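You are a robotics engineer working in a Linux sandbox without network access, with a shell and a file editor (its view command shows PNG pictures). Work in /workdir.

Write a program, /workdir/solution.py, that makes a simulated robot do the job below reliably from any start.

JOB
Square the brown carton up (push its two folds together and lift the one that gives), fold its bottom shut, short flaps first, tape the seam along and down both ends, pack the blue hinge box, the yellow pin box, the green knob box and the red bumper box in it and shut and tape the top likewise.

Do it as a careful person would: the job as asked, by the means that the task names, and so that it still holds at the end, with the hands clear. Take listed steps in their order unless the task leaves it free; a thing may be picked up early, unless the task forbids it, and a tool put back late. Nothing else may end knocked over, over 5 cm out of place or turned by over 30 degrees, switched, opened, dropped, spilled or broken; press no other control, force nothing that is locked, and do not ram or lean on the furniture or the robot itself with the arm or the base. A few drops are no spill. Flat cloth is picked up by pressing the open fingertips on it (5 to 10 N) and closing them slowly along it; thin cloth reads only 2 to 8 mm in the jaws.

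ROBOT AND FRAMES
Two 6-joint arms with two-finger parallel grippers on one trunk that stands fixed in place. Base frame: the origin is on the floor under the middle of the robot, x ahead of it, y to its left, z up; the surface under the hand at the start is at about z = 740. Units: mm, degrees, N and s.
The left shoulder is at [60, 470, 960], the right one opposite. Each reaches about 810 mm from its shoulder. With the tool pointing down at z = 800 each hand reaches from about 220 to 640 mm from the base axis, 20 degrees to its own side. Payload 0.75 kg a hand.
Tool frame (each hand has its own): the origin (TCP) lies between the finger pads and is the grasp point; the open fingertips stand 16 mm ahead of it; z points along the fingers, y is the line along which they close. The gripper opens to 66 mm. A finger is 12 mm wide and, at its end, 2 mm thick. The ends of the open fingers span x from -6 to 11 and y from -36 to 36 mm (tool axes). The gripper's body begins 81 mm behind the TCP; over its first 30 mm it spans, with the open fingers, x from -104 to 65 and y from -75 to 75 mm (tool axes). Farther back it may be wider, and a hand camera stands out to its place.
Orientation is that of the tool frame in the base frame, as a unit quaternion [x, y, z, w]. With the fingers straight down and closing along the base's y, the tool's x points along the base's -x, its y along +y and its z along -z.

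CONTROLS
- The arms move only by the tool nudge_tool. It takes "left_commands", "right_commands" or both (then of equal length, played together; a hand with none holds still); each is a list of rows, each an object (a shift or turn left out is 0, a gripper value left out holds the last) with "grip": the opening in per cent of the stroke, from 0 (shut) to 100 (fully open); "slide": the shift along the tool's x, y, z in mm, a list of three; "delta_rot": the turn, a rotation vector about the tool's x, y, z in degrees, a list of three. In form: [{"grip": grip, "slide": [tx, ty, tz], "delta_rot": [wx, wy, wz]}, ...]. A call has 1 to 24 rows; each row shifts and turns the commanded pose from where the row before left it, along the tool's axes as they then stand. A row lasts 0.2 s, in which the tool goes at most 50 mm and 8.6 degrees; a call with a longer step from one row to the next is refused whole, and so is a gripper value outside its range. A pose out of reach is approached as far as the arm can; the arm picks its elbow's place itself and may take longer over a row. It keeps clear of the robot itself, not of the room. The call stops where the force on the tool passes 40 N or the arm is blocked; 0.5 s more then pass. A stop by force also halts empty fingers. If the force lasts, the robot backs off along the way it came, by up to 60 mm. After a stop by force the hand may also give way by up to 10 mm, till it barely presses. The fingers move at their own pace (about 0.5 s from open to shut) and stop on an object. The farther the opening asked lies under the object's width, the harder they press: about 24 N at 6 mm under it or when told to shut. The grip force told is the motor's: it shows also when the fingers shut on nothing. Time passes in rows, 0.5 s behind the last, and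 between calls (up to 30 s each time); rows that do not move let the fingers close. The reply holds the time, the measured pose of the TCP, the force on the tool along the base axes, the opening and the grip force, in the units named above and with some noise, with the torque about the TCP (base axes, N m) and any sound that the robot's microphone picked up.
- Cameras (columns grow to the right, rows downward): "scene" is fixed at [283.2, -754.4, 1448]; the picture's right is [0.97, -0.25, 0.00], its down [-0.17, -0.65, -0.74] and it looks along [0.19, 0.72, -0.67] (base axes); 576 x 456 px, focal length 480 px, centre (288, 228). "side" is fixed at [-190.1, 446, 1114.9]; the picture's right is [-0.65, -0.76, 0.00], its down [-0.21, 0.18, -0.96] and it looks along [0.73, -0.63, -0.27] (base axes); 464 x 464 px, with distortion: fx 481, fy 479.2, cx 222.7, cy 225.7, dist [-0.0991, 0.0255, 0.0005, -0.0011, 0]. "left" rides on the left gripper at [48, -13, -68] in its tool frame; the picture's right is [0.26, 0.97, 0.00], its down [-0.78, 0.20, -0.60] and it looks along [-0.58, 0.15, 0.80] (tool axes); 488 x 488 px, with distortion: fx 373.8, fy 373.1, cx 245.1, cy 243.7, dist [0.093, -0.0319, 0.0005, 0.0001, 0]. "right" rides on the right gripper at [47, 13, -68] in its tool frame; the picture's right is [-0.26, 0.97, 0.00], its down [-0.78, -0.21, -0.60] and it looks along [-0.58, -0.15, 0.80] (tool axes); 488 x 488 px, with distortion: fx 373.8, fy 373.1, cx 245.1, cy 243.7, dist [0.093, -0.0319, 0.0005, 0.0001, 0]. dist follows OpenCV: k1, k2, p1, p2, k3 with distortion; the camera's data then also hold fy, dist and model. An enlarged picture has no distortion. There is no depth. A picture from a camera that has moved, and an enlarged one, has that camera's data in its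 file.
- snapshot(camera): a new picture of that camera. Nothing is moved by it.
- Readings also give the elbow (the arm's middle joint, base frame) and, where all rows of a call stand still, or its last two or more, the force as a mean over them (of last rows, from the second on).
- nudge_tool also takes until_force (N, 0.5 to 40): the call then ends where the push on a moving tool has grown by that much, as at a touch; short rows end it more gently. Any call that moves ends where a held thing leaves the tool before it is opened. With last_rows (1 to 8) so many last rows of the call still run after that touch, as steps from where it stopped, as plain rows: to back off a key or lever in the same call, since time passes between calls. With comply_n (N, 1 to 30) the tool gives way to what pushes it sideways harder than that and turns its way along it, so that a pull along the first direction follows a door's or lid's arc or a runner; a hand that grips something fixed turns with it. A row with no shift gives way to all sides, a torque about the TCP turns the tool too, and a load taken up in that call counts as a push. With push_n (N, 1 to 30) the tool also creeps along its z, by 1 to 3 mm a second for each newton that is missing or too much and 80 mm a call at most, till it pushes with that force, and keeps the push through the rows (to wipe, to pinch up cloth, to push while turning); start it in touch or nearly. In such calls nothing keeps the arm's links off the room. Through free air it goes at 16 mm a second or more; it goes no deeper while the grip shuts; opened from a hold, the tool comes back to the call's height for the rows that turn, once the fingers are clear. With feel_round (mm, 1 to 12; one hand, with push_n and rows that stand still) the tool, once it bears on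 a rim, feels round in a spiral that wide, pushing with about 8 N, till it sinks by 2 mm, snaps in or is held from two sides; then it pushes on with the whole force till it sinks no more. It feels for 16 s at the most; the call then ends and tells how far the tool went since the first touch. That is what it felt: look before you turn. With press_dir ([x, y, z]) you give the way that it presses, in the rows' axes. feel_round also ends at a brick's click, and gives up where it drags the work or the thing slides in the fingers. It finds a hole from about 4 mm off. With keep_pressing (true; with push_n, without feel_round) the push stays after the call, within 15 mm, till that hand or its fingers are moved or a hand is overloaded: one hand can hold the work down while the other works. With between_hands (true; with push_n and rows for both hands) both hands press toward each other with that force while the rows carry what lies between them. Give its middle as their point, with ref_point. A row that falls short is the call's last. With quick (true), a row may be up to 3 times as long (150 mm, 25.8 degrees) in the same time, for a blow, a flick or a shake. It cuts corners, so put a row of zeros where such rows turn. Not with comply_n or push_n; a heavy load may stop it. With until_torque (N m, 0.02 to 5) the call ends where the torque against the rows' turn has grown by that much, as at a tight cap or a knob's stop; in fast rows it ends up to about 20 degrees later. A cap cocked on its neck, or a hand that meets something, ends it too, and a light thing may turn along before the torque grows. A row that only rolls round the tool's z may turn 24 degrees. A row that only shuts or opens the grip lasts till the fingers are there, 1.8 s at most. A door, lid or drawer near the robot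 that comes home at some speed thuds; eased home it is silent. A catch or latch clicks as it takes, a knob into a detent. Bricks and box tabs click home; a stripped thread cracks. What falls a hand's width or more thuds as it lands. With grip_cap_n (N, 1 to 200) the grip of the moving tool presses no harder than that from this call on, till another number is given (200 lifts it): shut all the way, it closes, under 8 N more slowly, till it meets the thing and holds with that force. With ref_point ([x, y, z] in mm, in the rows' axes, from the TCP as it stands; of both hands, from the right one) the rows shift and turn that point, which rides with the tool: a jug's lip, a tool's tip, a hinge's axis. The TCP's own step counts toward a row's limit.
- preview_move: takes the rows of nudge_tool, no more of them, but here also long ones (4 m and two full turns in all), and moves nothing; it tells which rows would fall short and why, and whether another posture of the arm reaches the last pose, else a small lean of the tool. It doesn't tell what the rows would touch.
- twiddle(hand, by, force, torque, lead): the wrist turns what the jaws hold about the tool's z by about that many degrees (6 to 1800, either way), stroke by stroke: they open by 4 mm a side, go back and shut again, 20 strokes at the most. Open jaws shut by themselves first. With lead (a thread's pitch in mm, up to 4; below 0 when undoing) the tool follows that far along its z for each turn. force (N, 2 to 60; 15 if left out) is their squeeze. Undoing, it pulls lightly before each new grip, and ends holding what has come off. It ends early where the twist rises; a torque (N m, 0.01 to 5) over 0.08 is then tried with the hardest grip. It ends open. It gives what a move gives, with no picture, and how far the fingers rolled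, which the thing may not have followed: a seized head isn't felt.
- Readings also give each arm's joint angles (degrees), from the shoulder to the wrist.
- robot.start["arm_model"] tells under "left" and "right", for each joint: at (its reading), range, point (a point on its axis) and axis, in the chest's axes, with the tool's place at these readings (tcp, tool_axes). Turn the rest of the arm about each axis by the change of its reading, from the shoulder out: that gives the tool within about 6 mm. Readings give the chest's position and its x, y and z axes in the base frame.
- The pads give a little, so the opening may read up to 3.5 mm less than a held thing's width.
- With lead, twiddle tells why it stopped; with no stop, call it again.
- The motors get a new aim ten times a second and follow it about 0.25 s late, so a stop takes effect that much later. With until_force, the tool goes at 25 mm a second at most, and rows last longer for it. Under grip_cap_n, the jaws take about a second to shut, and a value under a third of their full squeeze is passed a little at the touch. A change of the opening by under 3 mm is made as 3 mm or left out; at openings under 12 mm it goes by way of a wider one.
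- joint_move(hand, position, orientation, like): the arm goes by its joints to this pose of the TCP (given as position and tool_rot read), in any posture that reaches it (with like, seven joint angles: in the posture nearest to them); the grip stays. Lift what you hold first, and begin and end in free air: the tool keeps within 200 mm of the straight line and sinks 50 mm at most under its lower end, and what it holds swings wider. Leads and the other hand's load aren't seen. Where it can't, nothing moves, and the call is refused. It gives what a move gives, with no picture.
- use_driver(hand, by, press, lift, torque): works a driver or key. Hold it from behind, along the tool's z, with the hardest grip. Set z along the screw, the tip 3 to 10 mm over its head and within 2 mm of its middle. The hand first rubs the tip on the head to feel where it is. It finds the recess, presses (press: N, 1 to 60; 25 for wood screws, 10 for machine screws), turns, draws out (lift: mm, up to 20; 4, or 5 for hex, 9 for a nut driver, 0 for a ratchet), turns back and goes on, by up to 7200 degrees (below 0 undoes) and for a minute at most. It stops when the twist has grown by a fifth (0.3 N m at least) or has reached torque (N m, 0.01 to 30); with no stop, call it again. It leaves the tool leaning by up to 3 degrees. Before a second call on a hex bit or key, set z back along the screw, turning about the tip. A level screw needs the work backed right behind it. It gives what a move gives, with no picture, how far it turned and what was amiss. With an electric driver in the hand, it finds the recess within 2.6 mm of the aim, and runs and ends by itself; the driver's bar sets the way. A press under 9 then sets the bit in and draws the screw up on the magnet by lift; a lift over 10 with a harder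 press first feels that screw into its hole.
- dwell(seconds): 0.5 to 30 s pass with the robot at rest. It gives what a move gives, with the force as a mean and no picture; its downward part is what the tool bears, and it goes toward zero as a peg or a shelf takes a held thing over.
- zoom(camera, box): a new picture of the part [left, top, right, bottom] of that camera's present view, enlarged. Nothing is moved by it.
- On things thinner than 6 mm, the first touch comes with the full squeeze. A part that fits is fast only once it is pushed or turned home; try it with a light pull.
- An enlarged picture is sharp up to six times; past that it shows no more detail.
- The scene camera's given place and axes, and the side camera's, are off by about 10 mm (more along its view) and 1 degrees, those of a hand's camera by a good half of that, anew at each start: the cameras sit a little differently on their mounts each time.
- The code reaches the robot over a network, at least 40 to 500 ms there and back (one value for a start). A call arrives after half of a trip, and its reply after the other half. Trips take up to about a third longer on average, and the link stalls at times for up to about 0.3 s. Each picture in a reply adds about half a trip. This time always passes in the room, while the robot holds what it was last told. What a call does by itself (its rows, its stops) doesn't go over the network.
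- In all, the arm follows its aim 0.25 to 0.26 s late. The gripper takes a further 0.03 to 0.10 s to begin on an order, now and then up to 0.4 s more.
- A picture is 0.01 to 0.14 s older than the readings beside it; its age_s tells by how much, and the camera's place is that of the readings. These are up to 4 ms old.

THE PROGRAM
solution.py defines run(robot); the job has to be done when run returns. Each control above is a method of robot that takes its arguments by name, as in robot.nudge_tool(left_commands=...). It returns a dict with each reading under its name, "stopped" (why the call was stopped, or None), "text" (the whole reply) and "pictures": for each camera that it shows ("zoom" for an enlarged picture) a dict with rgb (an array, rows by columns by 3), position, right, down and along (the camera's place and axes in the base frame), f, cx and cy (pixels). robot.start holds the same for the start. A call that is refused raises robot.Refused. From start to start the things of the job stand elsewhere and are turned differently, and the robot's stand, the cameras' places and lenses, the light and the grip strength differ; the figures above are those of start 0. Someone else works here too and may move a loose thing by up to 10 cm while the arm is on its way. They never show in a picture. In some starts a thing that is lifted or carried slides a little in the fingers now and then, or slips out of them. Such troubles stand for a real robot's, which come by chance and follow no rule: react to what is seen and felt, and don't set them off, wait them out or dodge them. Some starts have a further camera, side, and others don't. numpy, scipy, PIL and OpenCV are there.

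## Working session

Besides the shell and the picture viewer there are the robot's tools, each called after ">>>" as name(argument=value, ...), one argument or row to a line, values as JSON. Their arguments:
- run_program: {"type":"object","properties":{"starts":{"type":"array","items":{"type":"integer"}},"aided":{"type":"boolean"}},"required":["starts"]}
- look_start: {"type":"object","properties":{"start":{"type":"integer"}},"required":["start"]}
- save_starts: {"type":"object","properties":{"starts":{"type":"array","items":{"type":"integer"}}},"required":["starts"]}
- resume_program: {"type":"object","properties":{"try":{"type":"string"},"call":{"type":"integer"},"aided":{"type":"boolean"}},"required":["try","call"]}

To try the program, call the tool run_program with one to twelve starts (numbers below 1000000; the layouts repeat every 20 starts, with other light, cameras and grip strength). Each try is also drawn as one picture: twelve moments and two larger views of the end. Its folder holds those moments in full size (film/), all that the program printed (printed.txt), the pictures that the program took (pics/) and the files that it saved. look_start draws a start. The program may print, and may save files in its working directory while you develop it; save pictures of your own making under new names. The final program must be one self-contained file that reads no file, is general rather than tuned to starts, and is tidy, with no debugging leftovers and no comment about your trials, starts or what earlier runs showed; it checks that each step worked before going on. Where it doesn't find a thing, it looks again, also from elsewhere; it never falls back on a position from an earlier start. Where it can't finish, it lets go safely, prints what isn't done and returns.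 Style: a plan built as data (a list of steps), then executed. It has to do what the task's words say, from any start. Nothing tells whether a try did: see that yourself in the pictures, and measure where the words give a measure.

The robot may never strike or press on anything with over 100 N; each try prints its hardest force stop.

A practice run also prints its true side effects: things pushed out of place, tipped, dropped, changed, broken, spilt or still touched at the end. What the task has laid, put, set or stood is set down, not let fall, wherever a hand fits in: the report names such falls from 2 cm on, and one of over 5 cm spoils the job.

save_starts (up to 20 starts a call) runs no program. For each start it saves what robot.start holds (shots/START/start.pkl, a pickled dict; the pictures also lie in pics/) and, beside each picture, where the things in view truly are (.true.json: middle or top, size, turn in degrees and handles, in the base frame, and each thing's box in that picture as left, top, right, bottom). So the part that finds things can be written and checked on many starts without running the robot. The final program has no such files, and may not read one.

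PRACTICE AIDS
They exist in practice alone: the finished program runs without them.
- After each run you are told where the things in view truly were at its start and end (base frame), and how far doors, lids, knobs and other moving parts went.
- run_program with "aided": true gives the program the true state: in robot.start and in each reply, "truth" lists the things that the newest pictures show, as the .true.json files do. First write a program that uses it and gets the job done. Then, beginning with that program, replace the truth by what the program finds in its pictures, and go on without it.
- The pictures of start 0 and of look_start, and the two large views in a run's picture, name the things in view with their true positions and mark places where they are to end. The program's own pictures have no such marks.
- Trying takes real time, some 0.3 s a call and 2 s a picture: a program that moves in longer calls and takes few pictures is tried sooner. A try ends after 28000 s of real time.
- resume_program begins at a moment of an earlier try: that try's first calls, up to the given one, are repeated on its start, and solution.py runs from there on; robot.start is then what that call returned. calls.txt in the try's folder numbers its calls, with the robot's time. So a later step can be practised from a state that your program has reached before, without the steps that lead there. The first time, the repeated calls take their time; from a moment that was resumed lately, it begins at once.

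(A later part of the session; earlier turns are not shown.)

```bash
cd /workdir && cat src/90_plan.py && cat dev/aid.py
```

```text
# ---------------------------------------------------------------- the plan

class Job:
    """What the steps know and hand on."""

    def __init__(self, robot):
        self.rig = Rig(robot)
        self.carton = Carton(placed(0, 0, TABLE + 6.5, 90, -90), Carton.FLAT)
        self.gun = Gun(Pose((TABLE + Gun.HEIGHT) * Z))
        self.gun_home = None      # where the gun lay
        self.hold = None          # the gun's pose in the right tool's frame, while it is held
        self.wedged = False       # the right hand, between the short flaps
        self.flaps_held = False   # by the left hand, till the tape holds them
        self.boxes = {name: Box(name, *facts) for name, *facts in BOXES}
        self.rig.blocks.update(FURNITURE)


def get_ready(job):
    rig = job.rig
    for hand in HANDS:
        rig.jump(hand, rig.PARKED[hand])
    views = survey(rig)
    pairs = match_views(views)
    fit_joint_zeros(rig, views, pairs)
    spots = matched_spots(views, pairs)
    lift = (TABLE - table_height(spots)) * Z
    rig.shift(lift)
    note(job, f"lift {lift[2]:.1f}")
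    rig.blocks["board"] = standing_board(spots + lift)
    things = [job.carton, job.gun, *job.boxes.values()]
    find(job, things)
    rig.blocks.update({thing.name: thing for thing in things})


def look_at_carton(job):
    see(job, job.carton)


def shut_and_tape(end, place):
    return [[("bring the carton into place", drag, place),
             (f"hold the {end}'s short flaps flat", wedge_short_flaps),
             (f"fold the {end}'s far flap", fold_far_flap),
             (f"fold the {end}'s near flap", fold_near_flap)],
            [(f"hold the {end} shut", hold_flaps),
             ("take the tape gun", take_gun),
             (f"tape the {end}'s first end", tape_first_end),
             (f"tape the {end}'s seam", tape_seam),
             (f"tape the {end}'s last end", tape_last_end),
             ("put the tape gun back", put_gun_back),
             (f"check the {end}'s tape", check_tape)],
            [("see that the tape gun lies where it did", check_gun)]]


FLAT_PLACE = placed(381, -245, TABLE + 6.5, 90, -90)
PACKING_PLACE = placed(398, -203, TABLE + Carton.LID, 130)
ATTEMPTS = 6

# Stages of steps (what, function, arguments); when a step fails, its stage is begun again.
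PLAN = [
    [("set the arms and find the things", get_ready)],
    [("square the carton up", square_up, FLAT_PLACE)],
    [("stand it bottom up", stand_up, placed(385, -170, TABLE + Carton.RIM, 90))],
    [("fold the bottom's short flaps", fold_short_flaps)],
    *shut_and_tape("bottom", placed(385, -185, TABLE + Carton.RIM, 129)),
    [("lay the carton on its side", tip_over, placed(440, -230, TABLE + Carton.FLANK, 105, -90))],
    [("stand it on its bottom", raise_up, placed(394, -203, TABLE + Carton.LID, 130))],
    [("bring the carton into place", drag, PACKING_PLACE)],
    *[[(f"pack the {name}", pack_box, name)] for name, *_ in BOXES],
    [("look at the packed carton", look_at_carton), ("fold the top's short flaps", fold_short_flaps)],
    *shut_and_tape("top", PACKING_PLACE),
]


def let_go(job):
    """Put the gun back and draw the hands away; the left one stays if the flaps need it."""
    rig = job.rig
    with suppress(Failed):
        put_gun_back(job)
    free = [hand for hand, busy in (("left", job.flaps_held), ("right", job.hold)) if not (busy or rig.parked(hand))]
    with suppress(Failed):
        rig.move_both({hand: [rig.aimed(hand).pushing(0 * Z)] for hand in free or ["right"]}, step=3)
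    for hand in free:
        with suppress(Failed):
            if hand == "right" and job.wedged:
                pull_wedge(job)
            rig.grip(hand, max(40, rig.width(hand)), grip_cap_n=200)
            rig.back_off(hand)
            rig.park(hand)
    if not job.flaps_held:
        job.carton.spring_back()


def attempt(job, stage, again):
    """Go through a stage's steps; True if they all worked."""
    what = "look at the carton"
    try:
        if again and Carton.name in job.rig.blocks:
            look_at_carton(job)
        for what, step, *arguments in stage:
            step(job, *arguments)
    except Failed as why:
        print(f"Could not {what}: {why}.")
        let_go(job)
        return False
    return True


def run(robot):
    job = Job(robot)
    for number, stage in enumerate(PLAN):
        if not any(attempt(job, stage, again) for again in range(ATTEMPTS)):
            job.flaps_held = False
            let_go(job)
            print("Not done:", "; ".join(what for stage in PLAN[number:] for what, *_ in stage))
            return
    print("Done: the carton is packed and taped at both ends.")


# ---- development overlay
import os, pickle, time, sys, warnings
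warnings.filterwarnings('ignore', 'Optimal')
np.set_printoptions(precision=1, suppress=True, linewidth=200)
DRY = 'dry' in globals()
class Counting:
    def __init__(s, robot, n=0):
        s._r = robot; s.n = n; s.start = robot.start; s.Refused = robot.Refused; s.truth = robot.start.get('truth'); s.peak = 0
    def __getattr__(s, name):
        f = getattr(s._r, name)
        def g(**kw):
            s.n += 1; r = f(**kw)
            if r.get('truth'): s.truth = r['truth']
            s.peak = max([s.peak] + [norm(r[h + '_wrist_force']) for h in HANDS if h + '_wrist_force' in r])
            if r.get('stopped'): say(f'   #{s.n} STOPPED: {r["stopped"]}', True)
            for k in r:
                if 'sound' in k or 'heard' in k: say(f'   #{s.n} {k} {r[k]}')
            odd = [l for l in r.get('text', '').splitlines() if not l.startswith(('clock', 'left_', 'right_', 'left joints', 'right joints', 'chest', 'heard', 'truth', 'stops so far')) and name in ('nudge_tool', 'joint_move')]
            if odd and not r.get('stopped'): say(f'   #{s.n} text: {str(odd)[:300]}')
            return r
        return g
def say(s, loud=False):
    s = s.replace(', ', ',')
    if DRY: return
    with open('notes.txt', 'a') as f: f.write(s + '\n')
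    if loud: print(s)
class _P(pickle.Pickler):
    def persistent_id(s, o):
        if isinstance(o, type) and globals().get(o.__name__) is o and o.__name__ != 'Rotation': return 'c:' + o.__name__
        if isinstance(o, Counting): return 'robot'
        if isinstance(o, np.ndarray) and o.dtype == np.uint8 and o.ndim == 3: return b'png' + cv2.imencode('.png', o)[1].tobytes()
def dump(name, job, obj):
    if DRY: return
    with open(name, 'wb') as f: pickle.dump(job.rig.robot.n, f); _P(f, 4).dump(obj)
def undump(path, robot=None):
    with open(path, 'rb') as f:
        n = pickle.load(f); c = Counting(robot, n) if robot else None
        class U(pickle.Unpickler):
            def persistent_load(s, i):
                if isinstance(i, bytes): return cv2.imdecode(np.frombuffer(i[3:], np.uint8), 1)
                return c if i == 'robot' else globals()[i[2:]]
        return U(f).load()
def short_names(truth): return {t['name'].replace('brown carton ', '').replace('brown ', ''): t for t in truth or []}
def things(job): return short_names(job.rig.robot.truth)
def true_carton(T, guess):
    th = 90.
    for n in ('left wall', 'right wall'):
        if n in T: th = T[n]['now']
    if 'back wall' in T: th = 180 - T['back wall']['now']
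    d = vec(-cos(th), sin(th), 0); n = vec(sin(th), cos(th), 0)
    W = {'front': -85 * d - Y * 1.75, 'back': 85 * d + Y * 1.75, 'left': 120 * X + 1.75 * n, 'right': -120 * X - 1.75 * n}
    A = []; B = []
    for k, w in W.items():
        t = T.get('carton' if k == 'front' else k + ' wall')
        if t: A.append(w); B.append(t['centre'])
        for e, s in (('top', 1), ('bottom', -1)):
            t = T.get(f'{k} {e} flap')
            if t: A.append(w + Z * s * (50.6 if k in ('front', 'back') else 47)); B.append(t['pivot'])
    if len(A) < 3: return None
    A = np.array(A); B = np.array(B); R = Rotation.align_vectors(B - B.mean(0), A - A.mean(0))[0].as_matrix()
    K = Pose(B.mean(0) - R @ A.mean(0), R)
    top = guess is not None and np.mean(guess.lower) > 45
    names = ('left', 'back', 'right', 'front') if top else ('left', 'front', 'right', 'back')
    upper = [T.get(f"{k} {'top' if top else 'bottom'} flap", {}).get('now', guess.upper[i] if guess else 0) for i, k in enumerate(names)]
    return Carton(K if top else K @ Pose(R=rx(180)), th - 90 if top else 90 - th, upper, 90. if top else 0.)
def level(P):
    if abs(P.R[2, 2]) > .7: return placed(*P.p, P.yaw)
    return placed(*P.p, P.yaw, -90)
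def true_hold(job, T, twisted=False):
    t = T.get('red tape gun')
    if t is None: return None
    P = job.rig.pose('right').inv(); c = P(t['centre']); d = c - P(t['handles'][0])
    w = -unit(np.cross(d, Y)); u = turn(-w * atan2(17, 93.4)) @ unit(d); H = Pose(c, np.column_stack([u, np.cross(w, u), w]))
    v = H.R[:, 1]
    return H if twisted else H.turned(np.degrees(np.cross(v, np.sign(v[1]) * Y)), np.zeros(3))
def true_flat(t): return placed(*t['centre'][:2], t['foot_top_z'][0], t['yaw'])
def force(rig, h):
    arm = rig.arms[h]; q = arm.read_joints(rig.reply); aim = arm.joints(rig.sent[h], rig.aim[h])
    if aim is None: return np.zeros(3)
    J = np.column_stack([arm.give(q + arm.zero, e) for e in np.eye(3)]); d = aim - q - arm.sag(q + arm.zero) - arm.FRICTION * rig.trend[h]
    w = 1 / (arm.FRICTION + 0.1); return np.linalg.lstsq(J * w[:, None], d * w, rcond=None)[0]
def ints(v): return str(np.round(v).astype(int).tolist())
def record(job, kind, view, **more):
    dump(f'see_{job.rig.robot.n:03d}_{kind}.pk', job, dict(job=job, view=view, truth=job.rig.robot.truth, **more))
def note(job, text, *cams):
    rig = job.rig
    if DRY: return
    T = things(job); s = f'#{rig.robot.n} {text}'
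    for h in HANDS:
        if norm(rig.joints(h) - rig.PARKED[h]) > 9 and norm(rig.pose(h).p - job.carton.pose.p) < 450: s += f" {h[0].upper()}e{ints(rig.pose(h).p - rig.aimed(h).p)} f{ints(force(rig, h))} w{rig.width(h):.0f}"
    c = true_carton(T, job.carton)
    if c:
        s += f" | d{ints(job.carton.pose.R.T @ (c.pose.p - job.carton.pose.p))} r{ints(turn_of(job.carton.pose.R.T @ c.pose.R))} k{c.skew:.0f} u{ints(c.upper)}"
    if c and text.startswith('tips'):
        s += ''.join(f" {h[0]}{ints(c.pose.inv()(rig.pose(h)([vec(3, k * (rig.width(h) / 2 + 1), 16) for k in (1, -1)])))}" for h in HANDS if not rig.parked(h)) + f' low{corners(c.solids())[:, 2].min() - TABLE:.0f}'
    if job.hold is not None and true_hold(job, T) and c:
        H = true_hold(job, T, True); g = true_hold(job, T).inv(); G = rig.pose('right') @ H; u = c.pose.R.T @ G.R[:, 0]
        s += f" | roller{ints(c.pose.inv()(G(Gun.ROLLER)) - Carton.LID * Z)} lean{atan2(-u[0], -u[2]):.0f}"
    for n, b in job.boxes.items():
        if n not in rig.blocks and n in T and c and text.startswith(('set down', 'out')): s += f" {n[0]}{ints(c.pose.inv()(T[n]['centre']))}t{T[n]['tilt']}"
    say(s)
    if PICTURES:
        for h in cams: record(job, 'note' + h[0], rig.look(h), text=text)
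def show_state(job):
    T = things(job); c = true_carton(T, job.carton)
    return f"{ints(c.pose.p)} yaw{c.pose.yaw:.0f} k{c.skew:.0f} u{ints(c.upper)}" if c else ''
REAL = {k: globals().get(k) for k in ('recognise', 'fit_hold', 'fit_joint_zeros', 'standing_board')}
JOB = []
def true_pose(job, thing):
    T = things(job)
    if thing.name == 'carton':
        c = true_carton(T, thing); return c and c.pose
    t = T.get('red tape gun' if thing.name == 'tape gun' else thing.name)
    return t and true_flat(t) + 29 * Z * (thing.name == 'tape gun')
def recognise(picture, thing, around=None, to_beat=0.):
    job = JOB[0]
    if DRY:
        if around is not None: thing.pose = level(true_pose(job, thing) or placed(470, -560, 769, 5))
        return 0 if to_beat else 0.5
    record(job, thing.name.split()[0], picture.view, thing=thing, around=around); before = thing.pose; t = time.time()
    ok = REAL['recognise'](picture, thing, around, to_beat); P = true_pose(job, thing)
    if not ok and around is not None: return ok
    s = f'#{job.rig.robot.n} saw {thing.name.split()[0]} q{ok:.2f} at{ints(thing.pose.p)} {thing.pose.yaw:.0f}'
    if around is None: s += f' moved{ints((thing.pose.p - before.p)[:2])} {wrap(thing.pose.yaw - before.yaw):.0f}'
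    if P: s += f' err{ints(thing.pose.p - P.p)} {wrap(thing.pose.yaw - P.yaw, 180):.1f}'
    if P and thing.name == 'carton': c = true_carton(things(job), thing); s += f' k{thing.skew:.0f}/{c.skew:.0f} u{ints(thing.upper)}/{ints(c.upper)}'
    say(s); return ok
def fit_hold(job, view):
    if DRY: return job.hold
    record(job, 'hold', view)
    H = REAL['fit_hold'](job, view); g = job.hold.inv()
    note(job, f"hold{ints(g.p)} phi{atan2(-g.R[2, 2], g.R[0, 2]):.0f} " + (f"tw{np.degrees(np.arcsin(H.inv().R[0, 1])):.0f} roller{ints((job.carton.pose.inv() @ job.rig.pose('right') @ H)(Gun.ROLLER) - Carton.LID * Z)}" if H else 'LOST')); return H
def fit_joint_zeros(rig, views, pairs):
    if DRY: return {'a': 999}
    dump('survey.pk', JOB[0], dict(job=JOB[0], views=views, pairs=pairs)); REAL['fit_joint_zeros'](rig, views, pairs); n = len(pairs)
    say(f"   calibrated {n} {rig.arms['left'].zero} {rig.arms['right'].zero}"); return n
def standing_board(spots):
    if DRY: return Thing(Pose((615, -230, 740), ry(18)), cuboid((0, -240, -5), (120, 240, 285)))
    b = REAL['standing_board'](spots); c = corners(b.solids()) if b.parts else np.zeros((1, 3)); say(f'   board {ints(c.min(0))} {ints(c.max(0))}'); return b
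_glance = glance
def glance(job, thing, hand):
    if DRY: return True
    rig = job.rig; look = rig.look; before = thing.pose; seen = []
    rig.look = lambda h: seen.append(look(h)) or seen[0]
    was = copy(thing); ok = _glance(job, thing, hand); del rig.look; P = true_pose(job, thing)
    record(job, 'glance', seen[0], thing=was)
    say(f'#{rig.robot.n} glance {thing.name.split()[0]} {ok} q{Picture(seen[0]).quality(thing):.2f} moved{ints(thing.pose.p - before.p)} {wrap(thing.pose.yaw - before.yaw):.0f}' + (f' err{ints(thing.pose.p - P.p)} {wrap(thing.pose.yaw - P.yaw, 180):.1f}' if P else ''))
    return ok
if DRY: unrolling = lambda rig: True; Picture.painted = lambda s, p, t: np.ones(len(p), bool)
_tape_shows = tape_shows
def tape_shows(picture, carton, points):
    if DRY: return True
    ok = _tape_shows(picture, carton, points); m, *s = [picture.redness(carton.pose(points + y * Y)) for y in (0, 40, -40)]
    say(f'   tape {ok} {ints(100 * (m - np.max(s, 0)))}'); return ok
class Enough(Exception): pass
_run, _let_go, _PLAN = run, let_go, PLAN
def let_go(job):
    say(f'#{job.rig.robot.n} let go'); note(job, 'failed')
    if not DRY: dump(f'f{job.rig.robot.n}.ck', job, (job, NOW[0], 'fail'))
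    if DRY or len(FAILS) > MAXFAIL: raise Enough
    _let_go(job); note(job, 'let go done')
NOW = [0]; FAILS = []; MAXFAIL = 3
def run(robot):
    global PLAN, Job
    first, failed = 0, ()
    if RESUME:
        job, first, *failed = undump(f'/workdir/runs/{RESUME}.ck', robot); job.rig.robot.truth = job.rig.reply.get('truth')
        if DRY: dry.rig = job.rig
    else: job = Job(Counting(robot))
    JOB[:] = [job]
    exec(globals().get('PATCH', ''))
    first = globals().get('FIRST', first); skip = [first]
    def wrapped(i, what, step):
        def f(job, *arguments):
            if i < skip[0]: return
            skip[0] = 0; NOW[0] = i
            if failed: failed.clear(); raise Failed('resumed')
            if i >= LAST: raise Enough
            say(f'== {i} {what}'); t = time.time(); job.rig.robot.peak = 0
            try: step(job, *arguments)
            except Failed as why:
                FAILS.append(i); say(f'FAILED {i} {what} at #{job.rig.robot.n}: {why}')
                if DRY: print('FAILED', i, what, why)
                raise
            if DRY: return dry_tell(job, f'{i} {what}')
            job.rig.wait(); dump(f'{i + 1:02d}.ck', job, (job, i + 1))
            say(f'-- {i + 1:02d}.ck call {job.rig.robot.n} {time.time() - t:.0f}s peak{job.rig.robot.peak:.0f} {show_state(job)}')
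        return f
    count = iter(range(999)); PLAN = [[(what, wrapped(next(count), what, step), *a) for what, step, *a in stage] for stage in _PLAN]
    cls = Job
    class Job_:
        def __new__(c, robot): globals()['Job'] = cls; return job
    Job = Job_
    try: _run(robot)
    except Enough: pass
    print('end', job.rig.robot.n, show_state(job))
if DRY:
    _see_roller = see_roller
    def see_roller(job):
        r = _see_roller(job)
        return vec(135, 0, r[2] - 15) if job.rig.push['right'] @ job.carton.pose.R[:, 0] < -3 else r
```

```bash
cd /workdir && cat src/00_head.py src/10_arm.py
```

```text
"""Erect a flat carton, tape its bottom, pack four boxes and tape its top.

Lengths are in mm and angles in degrees, in the robot's base frame.
"""
from contextlib import suppress
from copy import copy
from functools import cached_property
from itertools import product

import cv2
import numpy as np
from scipy.ndimage import gaussian_filter1d, map_coordinates
from scipy.optimize import least_squares
from scipy.spatial.distance import cdist
from scipy.spatial.transform import Rotation

HANDS = ("left", "right")
OTHER = {"left": "right", "right": "left"}
SIDE = {"left": 1, "right": -1}
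X, Y, Z = np.eye(3)


class Failed(Exception):
    """A step did not work out."""


class Refused(Failed):
    """The robot has not taken a call."""


class Stopped(Failed):
    """The robot has cut a move short."""


class OutOfReach(Stopped):
    """The robot could not follow a row."""


# ---------------------------------------------------------------- geometry

def vec(*v):
    return np.array(v, float)


def norm(v):
    return float(np.linalg.norm(v))


def unit(v):
    v = np.asarray(v, float)
    return v / np.linalg.norm(v, axis=-1, keepdims=True)


def sin(a):
    return np.sin(np.radians(a))


def cos(a):
    return np.cos(np.radians(a))


def atan2(y, x):
    return np.degrees(np.arctan2(y, x))


def wrap(a, period=360.0):
    return (a + period / 2) % period - period / 2


def rx(a):
    c, s = cos(a), sin(a)
    return np.array([[1, 0, 0], [0, c, -s], [0, s, c]])


def ry(a):
    c, s = cos(a), sin(a)
    return np.array([[c, 0, s], [0, 1, 0], [-s, 0, c]])


def rz(a):
    c, s = cos(a), sin(a)
    return np.array([[c, -s, 0], [s, c, 0], [0, 0, 1]])


def turn(rotvec):
    return cv2.Rodrigues(np.radians(np.asarray(rotvec, float)))[0]


def turn_of(matrix):
    return np.degrees(Rotation.from_matrix(matrix).as_rotvec())


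def axes(z, y=None, x=None):
    """Axes with this z, and y (or x) as near as can be to the one given."""
    z = unit(z)
    x = unit(np.cross(y, z) if x is None else x - z * (z @ x))
    return np.column_stack([x, np.cross(z, x), z])


class Pose:
    """A rigid frame; `pose @ other` chains frames, `pose(points)` maps points.

    As a goal for a hand it may also carry the force (N) that the hand is to exert there.
    """
    force = np.zeros(3)

    def __init__(self, p=(0, 0, 0), R=None):
        self.p = np.array(p, float)
        self.R = np.eye(3) if R is None else np.array(R, float)

    def __matmul__(self, other):
        return Pose(self(other.p), self.R @ other.R)

    def __call__(self, points):
        return np.asarray(points, float) @ self.R.T + self.p

    def __add__(self, shift):
        return Pose(self.p + shift, self.R)

    def __sub__(self, shift):
        return Pose(self.p - shift, self.R)

    def inv(self):
        return Pose(-self.R.T @ self.p, self.R.T)

    def pushing(self, force):
        pose = Pose(self.p, self.R)
        pose.force = np.asarray(force, float)
        return pose

    def back(self, distance):
        return self + -distance * self.R[:, 2]

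    def turned(self, rotvec, about):
        R = turn(rotvec)
        return Pose(about + R @ (self.p - about), R @ self.R)

    def toward(self, other, share):
        return Pose(self.p + share * (other.p - self.p),
                    self.R @ turn(share * turn_of(self.R.T @ other.R))
                    ).pushing(self.force + share * (other.force - self.force))

    def gap(self, other):
        return norm(other.p - self.p), norm(turn_of(self.R.T @ other.R))

    @property
    def yaw(self):
        return atan2(self.R[1, 0], self.R[0, 0])


def placed(x, y, z, yaw=0.0, roll=0.0):
    return Pose((x, y, z), rz(yaw) @ rx(roll))


def small_pose(six):
    return Pose(six[:3], turn(six[3:6]))


# ---------------------------------------------------------------- the robot

class Arm:
    """Kinematics of one arm, with the corrections that calibration finds.

    Joint angles are kept in the right arm's sense; the left arm mirrors them.
    """
    UPPER = vec(59.55, 0, 300)
    FORE, HAND = 300.0, 199.7
    LOW = vec(-175, -104, 2, -175, -105, -175)
    HIGH = vec(175, 70, 178, 175, 126, 175)
    STIFFNESS = vec(1350, 4500, 3800, 800, 1600, 250)   # N mm for each degree
    BODY = np.array([(0, -48, -89, 34), (0, 0, -89, 34), (0, 48, -89, 34), (46, -14, -80, 25), (46, 14, -80, 25),
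                     (-74, 0, -140, 36), (0, 0, -130, 45), (0, 0, -170, 38)])   # balls: x, y, z, radius
    FRICTION = vec(0.26, 0.6, 0.43, 0.17, 0.13, 0.32)   # degrees that a joint stops short

    offset = np.zeros(3)   # of the arm's true place from the one that its readings go by

    def __init__(self, name, start):
        self.name = name
        self.mirror = vec(-1, 1, 1, -1, 1, -1) if name == "left" else np.ones(6)
        self.shoulder = vec(*start["arm_model"][name]["point"][1]) + np.round(start["chest position"])
        self.zero = np.zeros(6)
        self.mount = Pose()
        self.given_camera = self.read_pose(start).inv() @ picture_pose(start["pictures"][name])

    def read_pose(self, reply):
        return Pose(reply[self.name + "_position"] + self.offset,
                    Rotation.from_quat(reply[self.name + "_tool_rot"]).as_matrix())

    def read_joints(self, reply):
        coarse = np.delete(reply[self.name + "_joint angles"], 2) * self.mirror
        fine = self.joints(self.read_pose(reply), coarse)
        return coarse if fine is None or np.abs(fine - coarse).max() > 1 else fine

    def links(self, q):
        """Elbow, wrist and tool pose at these joint angles."""
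        upper = rz(q[0]) @ ry(q[1])
        fore = upper @ ry(q[2])
        elbow = self.shoulder + upper @ self.UPPER
        wrist = elbow + self.FORE * fore[:, 2]
        R = fore @ rz(q[3]) @ ry(q[4]) @ rz(q[5])
        return elbow, wrist, Pose(wrist + self.HAND * R[:, 2], R)

    def tool(self, q):
        return self.links(q)[2]

    def balls(self, postures, width, held):
        """Centres (for each posture) and radii of balls that fill the arm, its hand and what it holds."""
        q = np.atleast_2d(postures)
        upper = Rotation.from_euler("ZY", q[:, :2], degrees=True)
        fore = Rotation.from_euler("ZY", np.c_[q[:, 0], q[:, 1] + q[:, 2]], degrees=True)
        R = (fore * Rotation.from_euler("ZYZ", q[:, 3:], degrees=True)).as_matrix()
        elbow = self.shoulder + upper.apply(self.UPPER)
        wrist = elbow + fore.apply(self.FORE * Z)
        fingers = [(3, s * (width / 2 + 1 + 0.22 * d), 16 - d, 5 + 0.3 * d) for s in (1, -1) for d in (5, 22, 45, 70)]
        own = np.vstack([fingers, self.BODY, *held])
        hand = wrist[:, None] + np.einsum("nij,mj->nmi", R, own[:, :3] + self.HAND * Z)
        forearm = np.linspace(wrist, elbow, 7, axis=1)
        return np.concatenate([hand, forearm], 1), np.r_[own[:, 3], [36] * 7]

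    def give(self, q, force, at=None):
        """How far the soft joints have to be aimed past q to exert a force, at the TCP or at a point."""
        elbow, wrist, tool = self.links(q)
        across = rz(q[0]) @ Y
        fore = rz(q[0]) @ ry(q[1] + q[2])
        shafts = [Z, across, across, fore[:, 2], fore @ rz(q[3]) @ Y, tool.R[:, 2]]
        levers = (tool.p if at is None else at) - np.array([self.shoulder] * 2 + [elbow] + [wrist] * 3)
        return (np.cross(shafts, levers) @ force) / self.STIFFNESS

    def sag(self, q):
        """How far the joints have to be aimed past q to carry the arm itself."""
        elbow, _, tool = self.links(q)
        return self.give(q, 12 * Z, elbow) * (0, 1, 0, 0, 0, 0) + self.give(q, 6.2 * Z, tool.back(120).p)

    def joints(self, pose, near=None):
        """Joint angles that give this tool pose, or None if it is too far."""
        w = pose.p - self.HAND * pose.R[:, 2] - self.shoulder
        r, d, a = np.hypot(w[0], w[1]), norm(w), norm(self.UPPER)
        c = (a * a + d * d - self.FORE ** 2) / (2 * a * d)
        if abs(c) > 1:
            return None
        upper = atan2(r, w[2]) - np.degrees(np.arccos(c))
        fore = atan2(r - a * sin(upper), w[2] - a * cos(upper)) % 360
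        waist, lift = atan2(w[1], w[0]), upper - atan2(self.UPPER[0], self.UPPER[2])
        M = (rz(waist) @ ry(fore)).T @ pose.R
        bend = np.degrees(np.arccos(np.clip(M[2, 2], -1, 1)))
        both = [vec(waist, lift, fore - lift, atan2(s * M[1, 2], s * M[0, 2]), s * bend,
                    atan2(s * M[2, 1], -s * M[2, 0])) for s in (1, -1)]
        if near is None:
            return both[0]
        return near + min((wrap(q - near) for q in both), key=lambda dq: np.abs(dq).sum())

    def ways(self, poses):
        """For both postures of the wrist: the margin left on a way through these poses, and the first angles.

        A straight wrist counts as a limit, too.
        """
        first = self.joints(poses[0])
        if first is None:
            return [(-99.0, None)]
        ways = []
        for start in (wrap(first), wrap(first * (1, 1, 1, 1, -1, 1) + (0, 0, 0, 180, 0, 180))):
            q, room = start, self.margin(start)
            for a, b in zip(poses, poses[1:]):
                for share in np.linspace(0, 1, 2 + int(a.gap(b)[1] / 8 + a.gap(b)[0] / 50))[1:]:
                    q = self.joints(a.toward(b, share), q)
                    room = min(room, self.margin(q), 99 if q is None else abs(q[4]))
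            ways.append((room, start))
        return ways

    def room(self, poses):
        return max(room for room, _ in self.ways(poses))

    def posture(self, poses, near):
        """Joint angles for the first of these poses from which the arm can go through them all."""
        ways = [(min(room, 8) - np.abs(q - near).sum() / 200, q) for room, q in self.ways(poses) if room > 1.5]
        if not ways:
            raise Failed(f"the {self.name} hand cannot reach {poses[0].p.round()}")
        return max(ways, key=lambda way: way[0])[1]

    def margin(self, q):
        """Degrees left to the nearest limit of a joint's reading, or to its stop, for true joint angles."""
        if q is None:
            return -99.0
        return min((q - self.LOW - np.maximum(self.zero, -4)).min(), (self.HIGH + np.minimum(self.zero, 4) - q).min())

    @property
    def camera(self):
        """The hand camera's true pose in the tool frame."""
        return self.mount @ self.given_camera


def picture_pose(picture):
    R = np.column_stack([picture["right"], picture["down"], picture["along"]])
    return Pose(picture["position"], Rotation.from_matrix(R).as_matrix())


class View:
    """A picture together with the pose and the lens of its camera."""

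    def __init__(self, picture, camera):
        self.camera = camera
        self.rgb = picture["rgb"]
        self.given = self.pose = picture_pose(picture)
        self.focal = vec(picture["f"], picture.get("fy", picture["f"]))
        self.centre = vec(picture["cx"], picture["cy"])
        self.dist = np.array(picture.get("dist", np.zeros(5)), float)
        self.joints = None   # as read, of the camera's arm
        self.robot = None    # centres and radii of balls that fill what shows of the robot

    def pixels(self, points, pose=None):
        """Where points show; those behind or far beside the camera land far outside."""
        local = (pose or self.pose).inv()(points)
        xy = local[..., :2] / np.maximum(local[..., 2:], 1e-3)
        r2 = np.minimum((xy ** 2).sum(-1, keepdims=True), 1.5)
        xy = xy * (1 + self.dist[0] * r2 + self.dist[1] * r2 ** 2)
        return np.clip(xy * self.focal + self.centre - 0.5, -1e4, 1e4)

    def local_rays(self, pixels):
        xy = seen = (np.asarray(pixels, float) + 0.5 - self.centre) / self.focal
        for _ in range(6):
            r2 = (xy ** 2).sum(-1, keepdims=True)
            xy = seen / (1 + self.dist[0] * r2 + self.dist[1] * r2 ** 2)
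        return unit(np.concatenate([xy, np.ones_like(xy[..., :1])], -1))

    def inside(self, pixels, border=3):
        size = vec(*self.rgb.shape[1::-1])
        return ((pixels >= border) & (pixels <= size - 1 - border)).all(-1)


class Rig:
    """Moves the two arms in true (calibrated) coordinates and takes their pictures.

    The joints are soft, so each command is aimed off by what friction, sag and
    the wanted force will take away.
    """
    STROKE = 66.0
    sounds = ""
    PARKED = {"left": vec(-15, -25, 115, 0, 85, -15), "right": vec(15, -25, 115, 0, 85, 15)}

    def __init__(self, robot):
        self.robot = robot
        self.reply = robot.start
        self.arms = {h: Arm(h, robot.start) for h in HANDS}
        self.sent, self.aim, self.push, self.trend, self.trim, self.load = {}, {}, {}, {}, {}, {}
        self.held = {hand: [] for hand in HANDS}   # balls in the tool frame
        self.point = {hand: np.zeros(3) for hand in HANDS}   # where in the tool frame forces act
        self.blocks = {}                           # the things to keep clear of, by name
        self.adrift = set()                        # the hands whose command is only guessed
        for hand in HANDS:
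            self.load[hand] = (0.0, np.zeros(3))
            self.take_over(hand)

    def take_over(self, hand):
        """Go on from the measured pose, since the robot has not followed all that was sent."""
        self.adrift.add(hand)
        self.sent[hand] = self.arms[hand].read_pose(self.reply)
        self.aim[hand] = self.arms[hand].read_joints(self.reply)
        self.push[hand], self.trend[hand], self.trim[hand] = np.zeros(3), np.zeros(6), np.zeros(6)

    def shift(self, by):
        """The arms have turned out to stand this far from where they were taken to."""
        for hand, arm in self.arms.items():
            arm.shoulder, arm.offset, self.sent[hand] = arm.shoulder + by, arm.offset + by, self.sent[hand] + by

    def joints(self, hand):
        return self.arms[hand].read_joints(self.reply) + self.arms[hand].zero

    def pose(self, hand):
        return self.arms[hand].tool(self.joints(hand))

    def aimed(self, hand):
        return self.arms[hand].tool(self.aim[hand] + self.arms[hand].zero).pushing(self.push[hand])

    def width(self, hand):
        return self.reply[hand + "_gripper_width"]

    def call(self, control, **arguments):
        try:
            self.reply = getattr(self.robot, control)(**arguments)
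        except self.robot.Refused as why:
            raise Refused(why) from why
        self.sounds += str(self.reply.get("heard", ""))
        if self.reply["stopped"]:   # both arms go slack, also one that stood still
            for hand in HANDS:
                self.take_over(hand)

    def heard(self):
        """The sounds since this was last asked."""
        sounds, self.sounds = self.sounds, ""
        return sounds

    def wait(self, seconds=0.5):
        self.call("dwell", seconds=seconds)

    def grip(self, hand, width, **options):
        """Set the opening in mm; returns the opening that the fingers came to."""
        rows = [{"grip": float(np.clip(100 * width / self.STROKE, 0, 100))}]
        self.call("nudge_tool", **{hand + "_commands": rows}, **options)
        return self.width(hand)

    def command(self, hand, q, force):
        """The pose to send so that the arm comes to these true joint angles."""
        arm, (weight, middle) = self.arms[hand], self.load[hand]
        read = q - arm.zero
        self.trend[hand] = np.clip(self.trend[hand] + (read - self.aim[hand]) / 0.2, -1, 1)
        self.aim[hand], self.push[hand] = read, force
        past = (arm.FRICTION * self.trend[hand] + self.trim[hand] + arm.sag(q)
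                + arm.give(q, force, arm.tool(q)(self.point[hand])) + arm.give(q, weight * Z, arm.tool(q)(middle)))
        return arm.tool(np.clip(read + past, arm.LOW + 0.5, arm.HIGH - 0.5))

    def play(self, tracks):
        """Run equally long lists of (true joint angles, force)."""
        rows = {h: [] for h in tracks}
        for points in zip(*tracks.values()):
            goals = {h: self.command(h, *point) for h, point in zip(tracks, points)}
            count = max(1, int(np.ceil(max(np.divide(self.sent[h].gap(goals[h]), (48, 8.3)).max() for h in goals))))
            for hand, goal in goals.items():
                for left in range(count, 0, -1):
                    pose = self.sent[hand].toward(goal, 1 / left)
                    step, self.sent[hand] = self.sent[hand].inv() @ pose, pose
                    rows[hand].append({"slide": step.p.tolist(), "delta_rot": turn_of(step.R).tolist()})
        for first in range(0, len(rows[hand]), 24):
            self.call("nudge_tool", **{h + "_commands": r[first:first + 24] for h, r in rows.items()})
            if self.reply["stopped"]:
                raise Stopped(self.reply["stopped"])
            if "out of reach" in self.reply["text"]:
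                for hand in tracks:
                    self.take_over(hand)
                    self.anchor(hand)
                raise OutOfReach("the arm cannot follow its way")

    def tracks(self, paths, step=35.0, swing=7.0):
        """Joint angles and forces along straight lines through equally many poses for each hand."""
        here = {h: self.aimed(h) for h in paths}
        tracks = {h: [(self.aim[h] + self.arms[h].zero, None)] for h in paths}
        for goals in zip(*paths.values()):
            gaps = np.array([(*here[h].gap(goal), norm(goal.force - here[h].force)) for h, goal in zip(paths, goals)])
            done, stride = 0.0, 1 / max(1, np.ceil((gaps / (step, swing, step)).max()))
            while done < 0.9999:
                for share in np.minimum(1, done + stride / 2 ** np.arange(6)):
                    poses = {h: here[h].toward(goal, share) for h, goal in zip(paths, goals)}
                    joints = {h: self.arms[h].joints(poses[h], tracks[h][-1][0]) for h in paths}
                    for hand, q in joints.items():
                        if self.arms[hand].margin(q) < 1.5:
                            raise Failed(f"the {hand} hand cannot reach {poses[hand].p.round()}")
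                    if all(np.abs(q - tracks[h][-1][0]).max() < 11 for h, q in joints.items()):
                        break
                for hand in paths:
                    tracks[hand].append((joints[hand], poses[hand].force))
                done = share
            here = dict(zip(paths, goals))
        return {h: track[1:] for h, track in tracks.items()}

    def move_both(self, paths, step=35.0, swing=7.0):
        self.play(self.tracks(paths, step, swing))

    def move(self, hand, *poses, **pace):
        self.move_both({hand: poses}, **pace)

    def swing(self, goals, step=38.0):
        """Go to these true joint angles (a set for each hand), straight in joint space."""
        starts = {h: self.aim[h] + self.arms[h].zero for h in goals}
        count = 1
        for hand, goal in goals.items():
            self.trim[hand] = np.zeros(6)
            poses = [self.arms[hand].tool(q) for q in np.linspace(starts[hand], goal, 13)]
            gaps = np.array([a.gap(b) for a, b in zip(poses, poses[1:])])
            count = max(count, int(np.ceil(12 * (gaps / (step, step / 5)).max())))
        self.play({h: [(q, np.zeros(3)) for q in np.linspace(starts[h], goal, count + 1)[1:]]
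                   for h, goal in goals.items()})

    def solids(self, but=()):
        return [solid for name, thing in self.blocks.items() if name not in but for solid in thing.solids()]

    def balls(self, hand):
        centres, radii = self.arms[hand].balls(self.joints(hand), self.width(hand), self.held[hand])
        return centres[0], radii

    def clearance(self, hand, postures, but=()):
        """For each posture, how near the arm comes to a block or to the other arm."""
        centres, radii = self.arms[hand].balls(postures, self.width(hand), self.held[hand])
        theirs, sizes = self.balls(OTHER[hand])
        gaps = [(cdist(centres.reshape(-1, 3), theirs) - sizes).min(1).reshape(len(centres), -1)]
        for pose, half in self.solids(but):
            beyond = np.abs(pose.inv()(centres)) - half
            gaps.append(np.linalg.norm(np.maximum(beyond, 0), axis=-1) + np.minimum(beyond.max(-1), 0))
        return (np.min(gaps, 0) - radii).min(1)

    def route(self, hand, goal, room=30.0):
        """Postures to swing through so that the arm gets to the goal clear of everything."""
        arm, weights = self.arms[hand], vec(7, 7, 5, 2.5, 3.5, 1.5)
        ends = np.array([self.aim[hand] + arm.zero, goal])
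        near = self.clearance(hand, ends) - 2

        def length(*postures):
            return np.linalg.norm(np.diff(postures, axis=0) * weights, axis=1).sum()

        def free(a, b):
            postures = np.linspace(a, b, 2 + int(length(a, b) / 15))
            away = np.linalg.norm((postures[:, None] - ends) * weights, axis=-1)
            return (self.clearance(hand, postures) >= np.minimum(room, (near + 0.12 * away).min(1))).all()

        if free(*ends):
            return [goal]
        random, reached, routes = np.random.default_rng(0), ([], []), []
        for i in range(900):
            middle = ends[0] + random.uniform() * (ends[1] - ends[0])
            via = np.clip(middle + random.normal(size=6) * (50 + i / 3) / weights,
                          arm.LOW + arm.zero + 5, arm.HIGH + arm.zero - 5)
            linked = [free(end, via) for end in ends]
            if all(linked):
                routes.append([via, goal])
            elif any(linked):
                side = linked.index(True)
                reached[side].append(via)
                for other in sorted(reached[1 - side], key=lambda q: length(q, via))[:2]:
                    if free(via, other):
                        routes.append([other, via, goal] if side else [via, other, goal])
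            if len(routes) >= 12:
                break
        if not routes:
            raise Failed(f"the {hand} arm finds no free way")
        return min(routes, key=lambda vias: length(ends[0], *vias))

    def ease(self, hand, poses, but=()):
        """The least of the degrees left to the joints on a way, and the millimetres of room where it starts."""
        return max(room if q is None else min(room, self.clearance(hand, q, but)[0])
                   for room, q in self.arms[hand].ways(poses))

    def travel(self, hand, *poses, step=38.0):
        """Go through free air to the first of these poses, in a posture that suits them all."""
        self.go(hand, self.arms[hand].posture(poses, self.joints(hand)), step)

    def go(self, hand, goal, step=38.0):
        for q in self.route(hand, goal):
            try:
                self.swing({hand: q}, step)
            except OutOfReach:   # rows cannot always lead the wrist through its straight posture
                self.jump(hand, q)
        shift, twist = self.pose(hand).gap(self.aimed(hand))
        if shift > 18 or twist > 6 or np.abs(self.joints(hand) - goal).max() > 30:
            self.jump(hand, goal)
        elif hand in self.adrift or shift > 8 or twist > 2:
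            with suppress(Refused):
                self.jump(hand, goal)

    def back_off(self, hand):
        """Draw the empty hand back, the way that leaves it the most room."""
        pose = self.aimed(hand)
        ways = [pose.back(60), pose + 60 * Z, pose.back(30) + 30 * Z]
        joints = [self.arms[hand].joints(way, self.joints(hand)) for way in ways]
        rooms = [self.clearance(hand, q)[0] if self.arms[hand].margin(q) > 3 else -np.inf for q in joints]
        with suppress(Failed):
            self.move(hand, ways[np.argmax(rooms)], step=12)

    def parked(self, hand):
        return norm(self.joints(hand) - self.PARKED[hand]) < 10

    def park(self, *hands):
        for hand in hands:
            self.go(hand, self.PARKED[hand])

    def jump(self, hand, q):
        """Let the robot find its own way to these true joint angles; the command is then known exactly."""
        arm = self.arms[hand]
        aim = np.clip(q - arm.zero + arm.sag(q), arm.LOW + 0.5, arm.HIGH - 0.5)
        pose = arm.tool(aim)
        self.call("joint_move", hand=hand, position=(pose.p - arm.offset).tolist(),
                  orientation=Rotation.from_matrix(pose.R).as_quat().tolist(),
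                  like=np.insert(aim * arm.mirror, 2, 0).tolist())
        self.take_over(hand)
        if not self.reply["stopped"]:
            self.sent[hand], self.aim[hand] = pose, q - arm.zero
            self.adrift.discard(hand)

    def anchor(self, hand):
        """If a hand's command is only guessed, set it to where the hand is."""
        if hand in self.adrift:
            with suppress(Refused):
                self.jump(hand, self.joints(hand))

    def settle(self, hands, within=1.0, tries=4):
        """In free air, aim off by what the joints still fall short."""
        for _ in range(tries):
            off = [h for h in hands if max(self.pose(h).gap(self.aimed(h))) > within]
            if not off:
                return
            for hand in off:
                miss = self.aim[hand] - self.arms[hand].read_joints(self.reply)
                self.trim[hand] = self.trim[hand] + 0.8 * miss
                self.trend[hand] = np.clip(self.trend[hand] + miss / 0.4, -1, 1)
            self.move_both({h: [self.aimed(h)] for h in off})

    def look(self, hand):
        view = View(self.robot.snapshot(camera=hand)["pictures"][hand], hand)
        arm = self.arms[hand]
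        view.joints = arm.read_joints(self.reply)
        view.robot = [np.concatenate([own[:8], other]) for own, other in zip(self.balls(hand), self.balls(OTHER[hand]))]
        view.pose = self.true_camera(view, arm.zero, arm.mount)
        return view

    def true_camera(self, view, zero, mount):
        arm = self.arms[view.camera]
        return arm.tool(view.joints + zero) @ mount @ arm.tool(view.joints).inv() @ (view.given + arm.offset)
```

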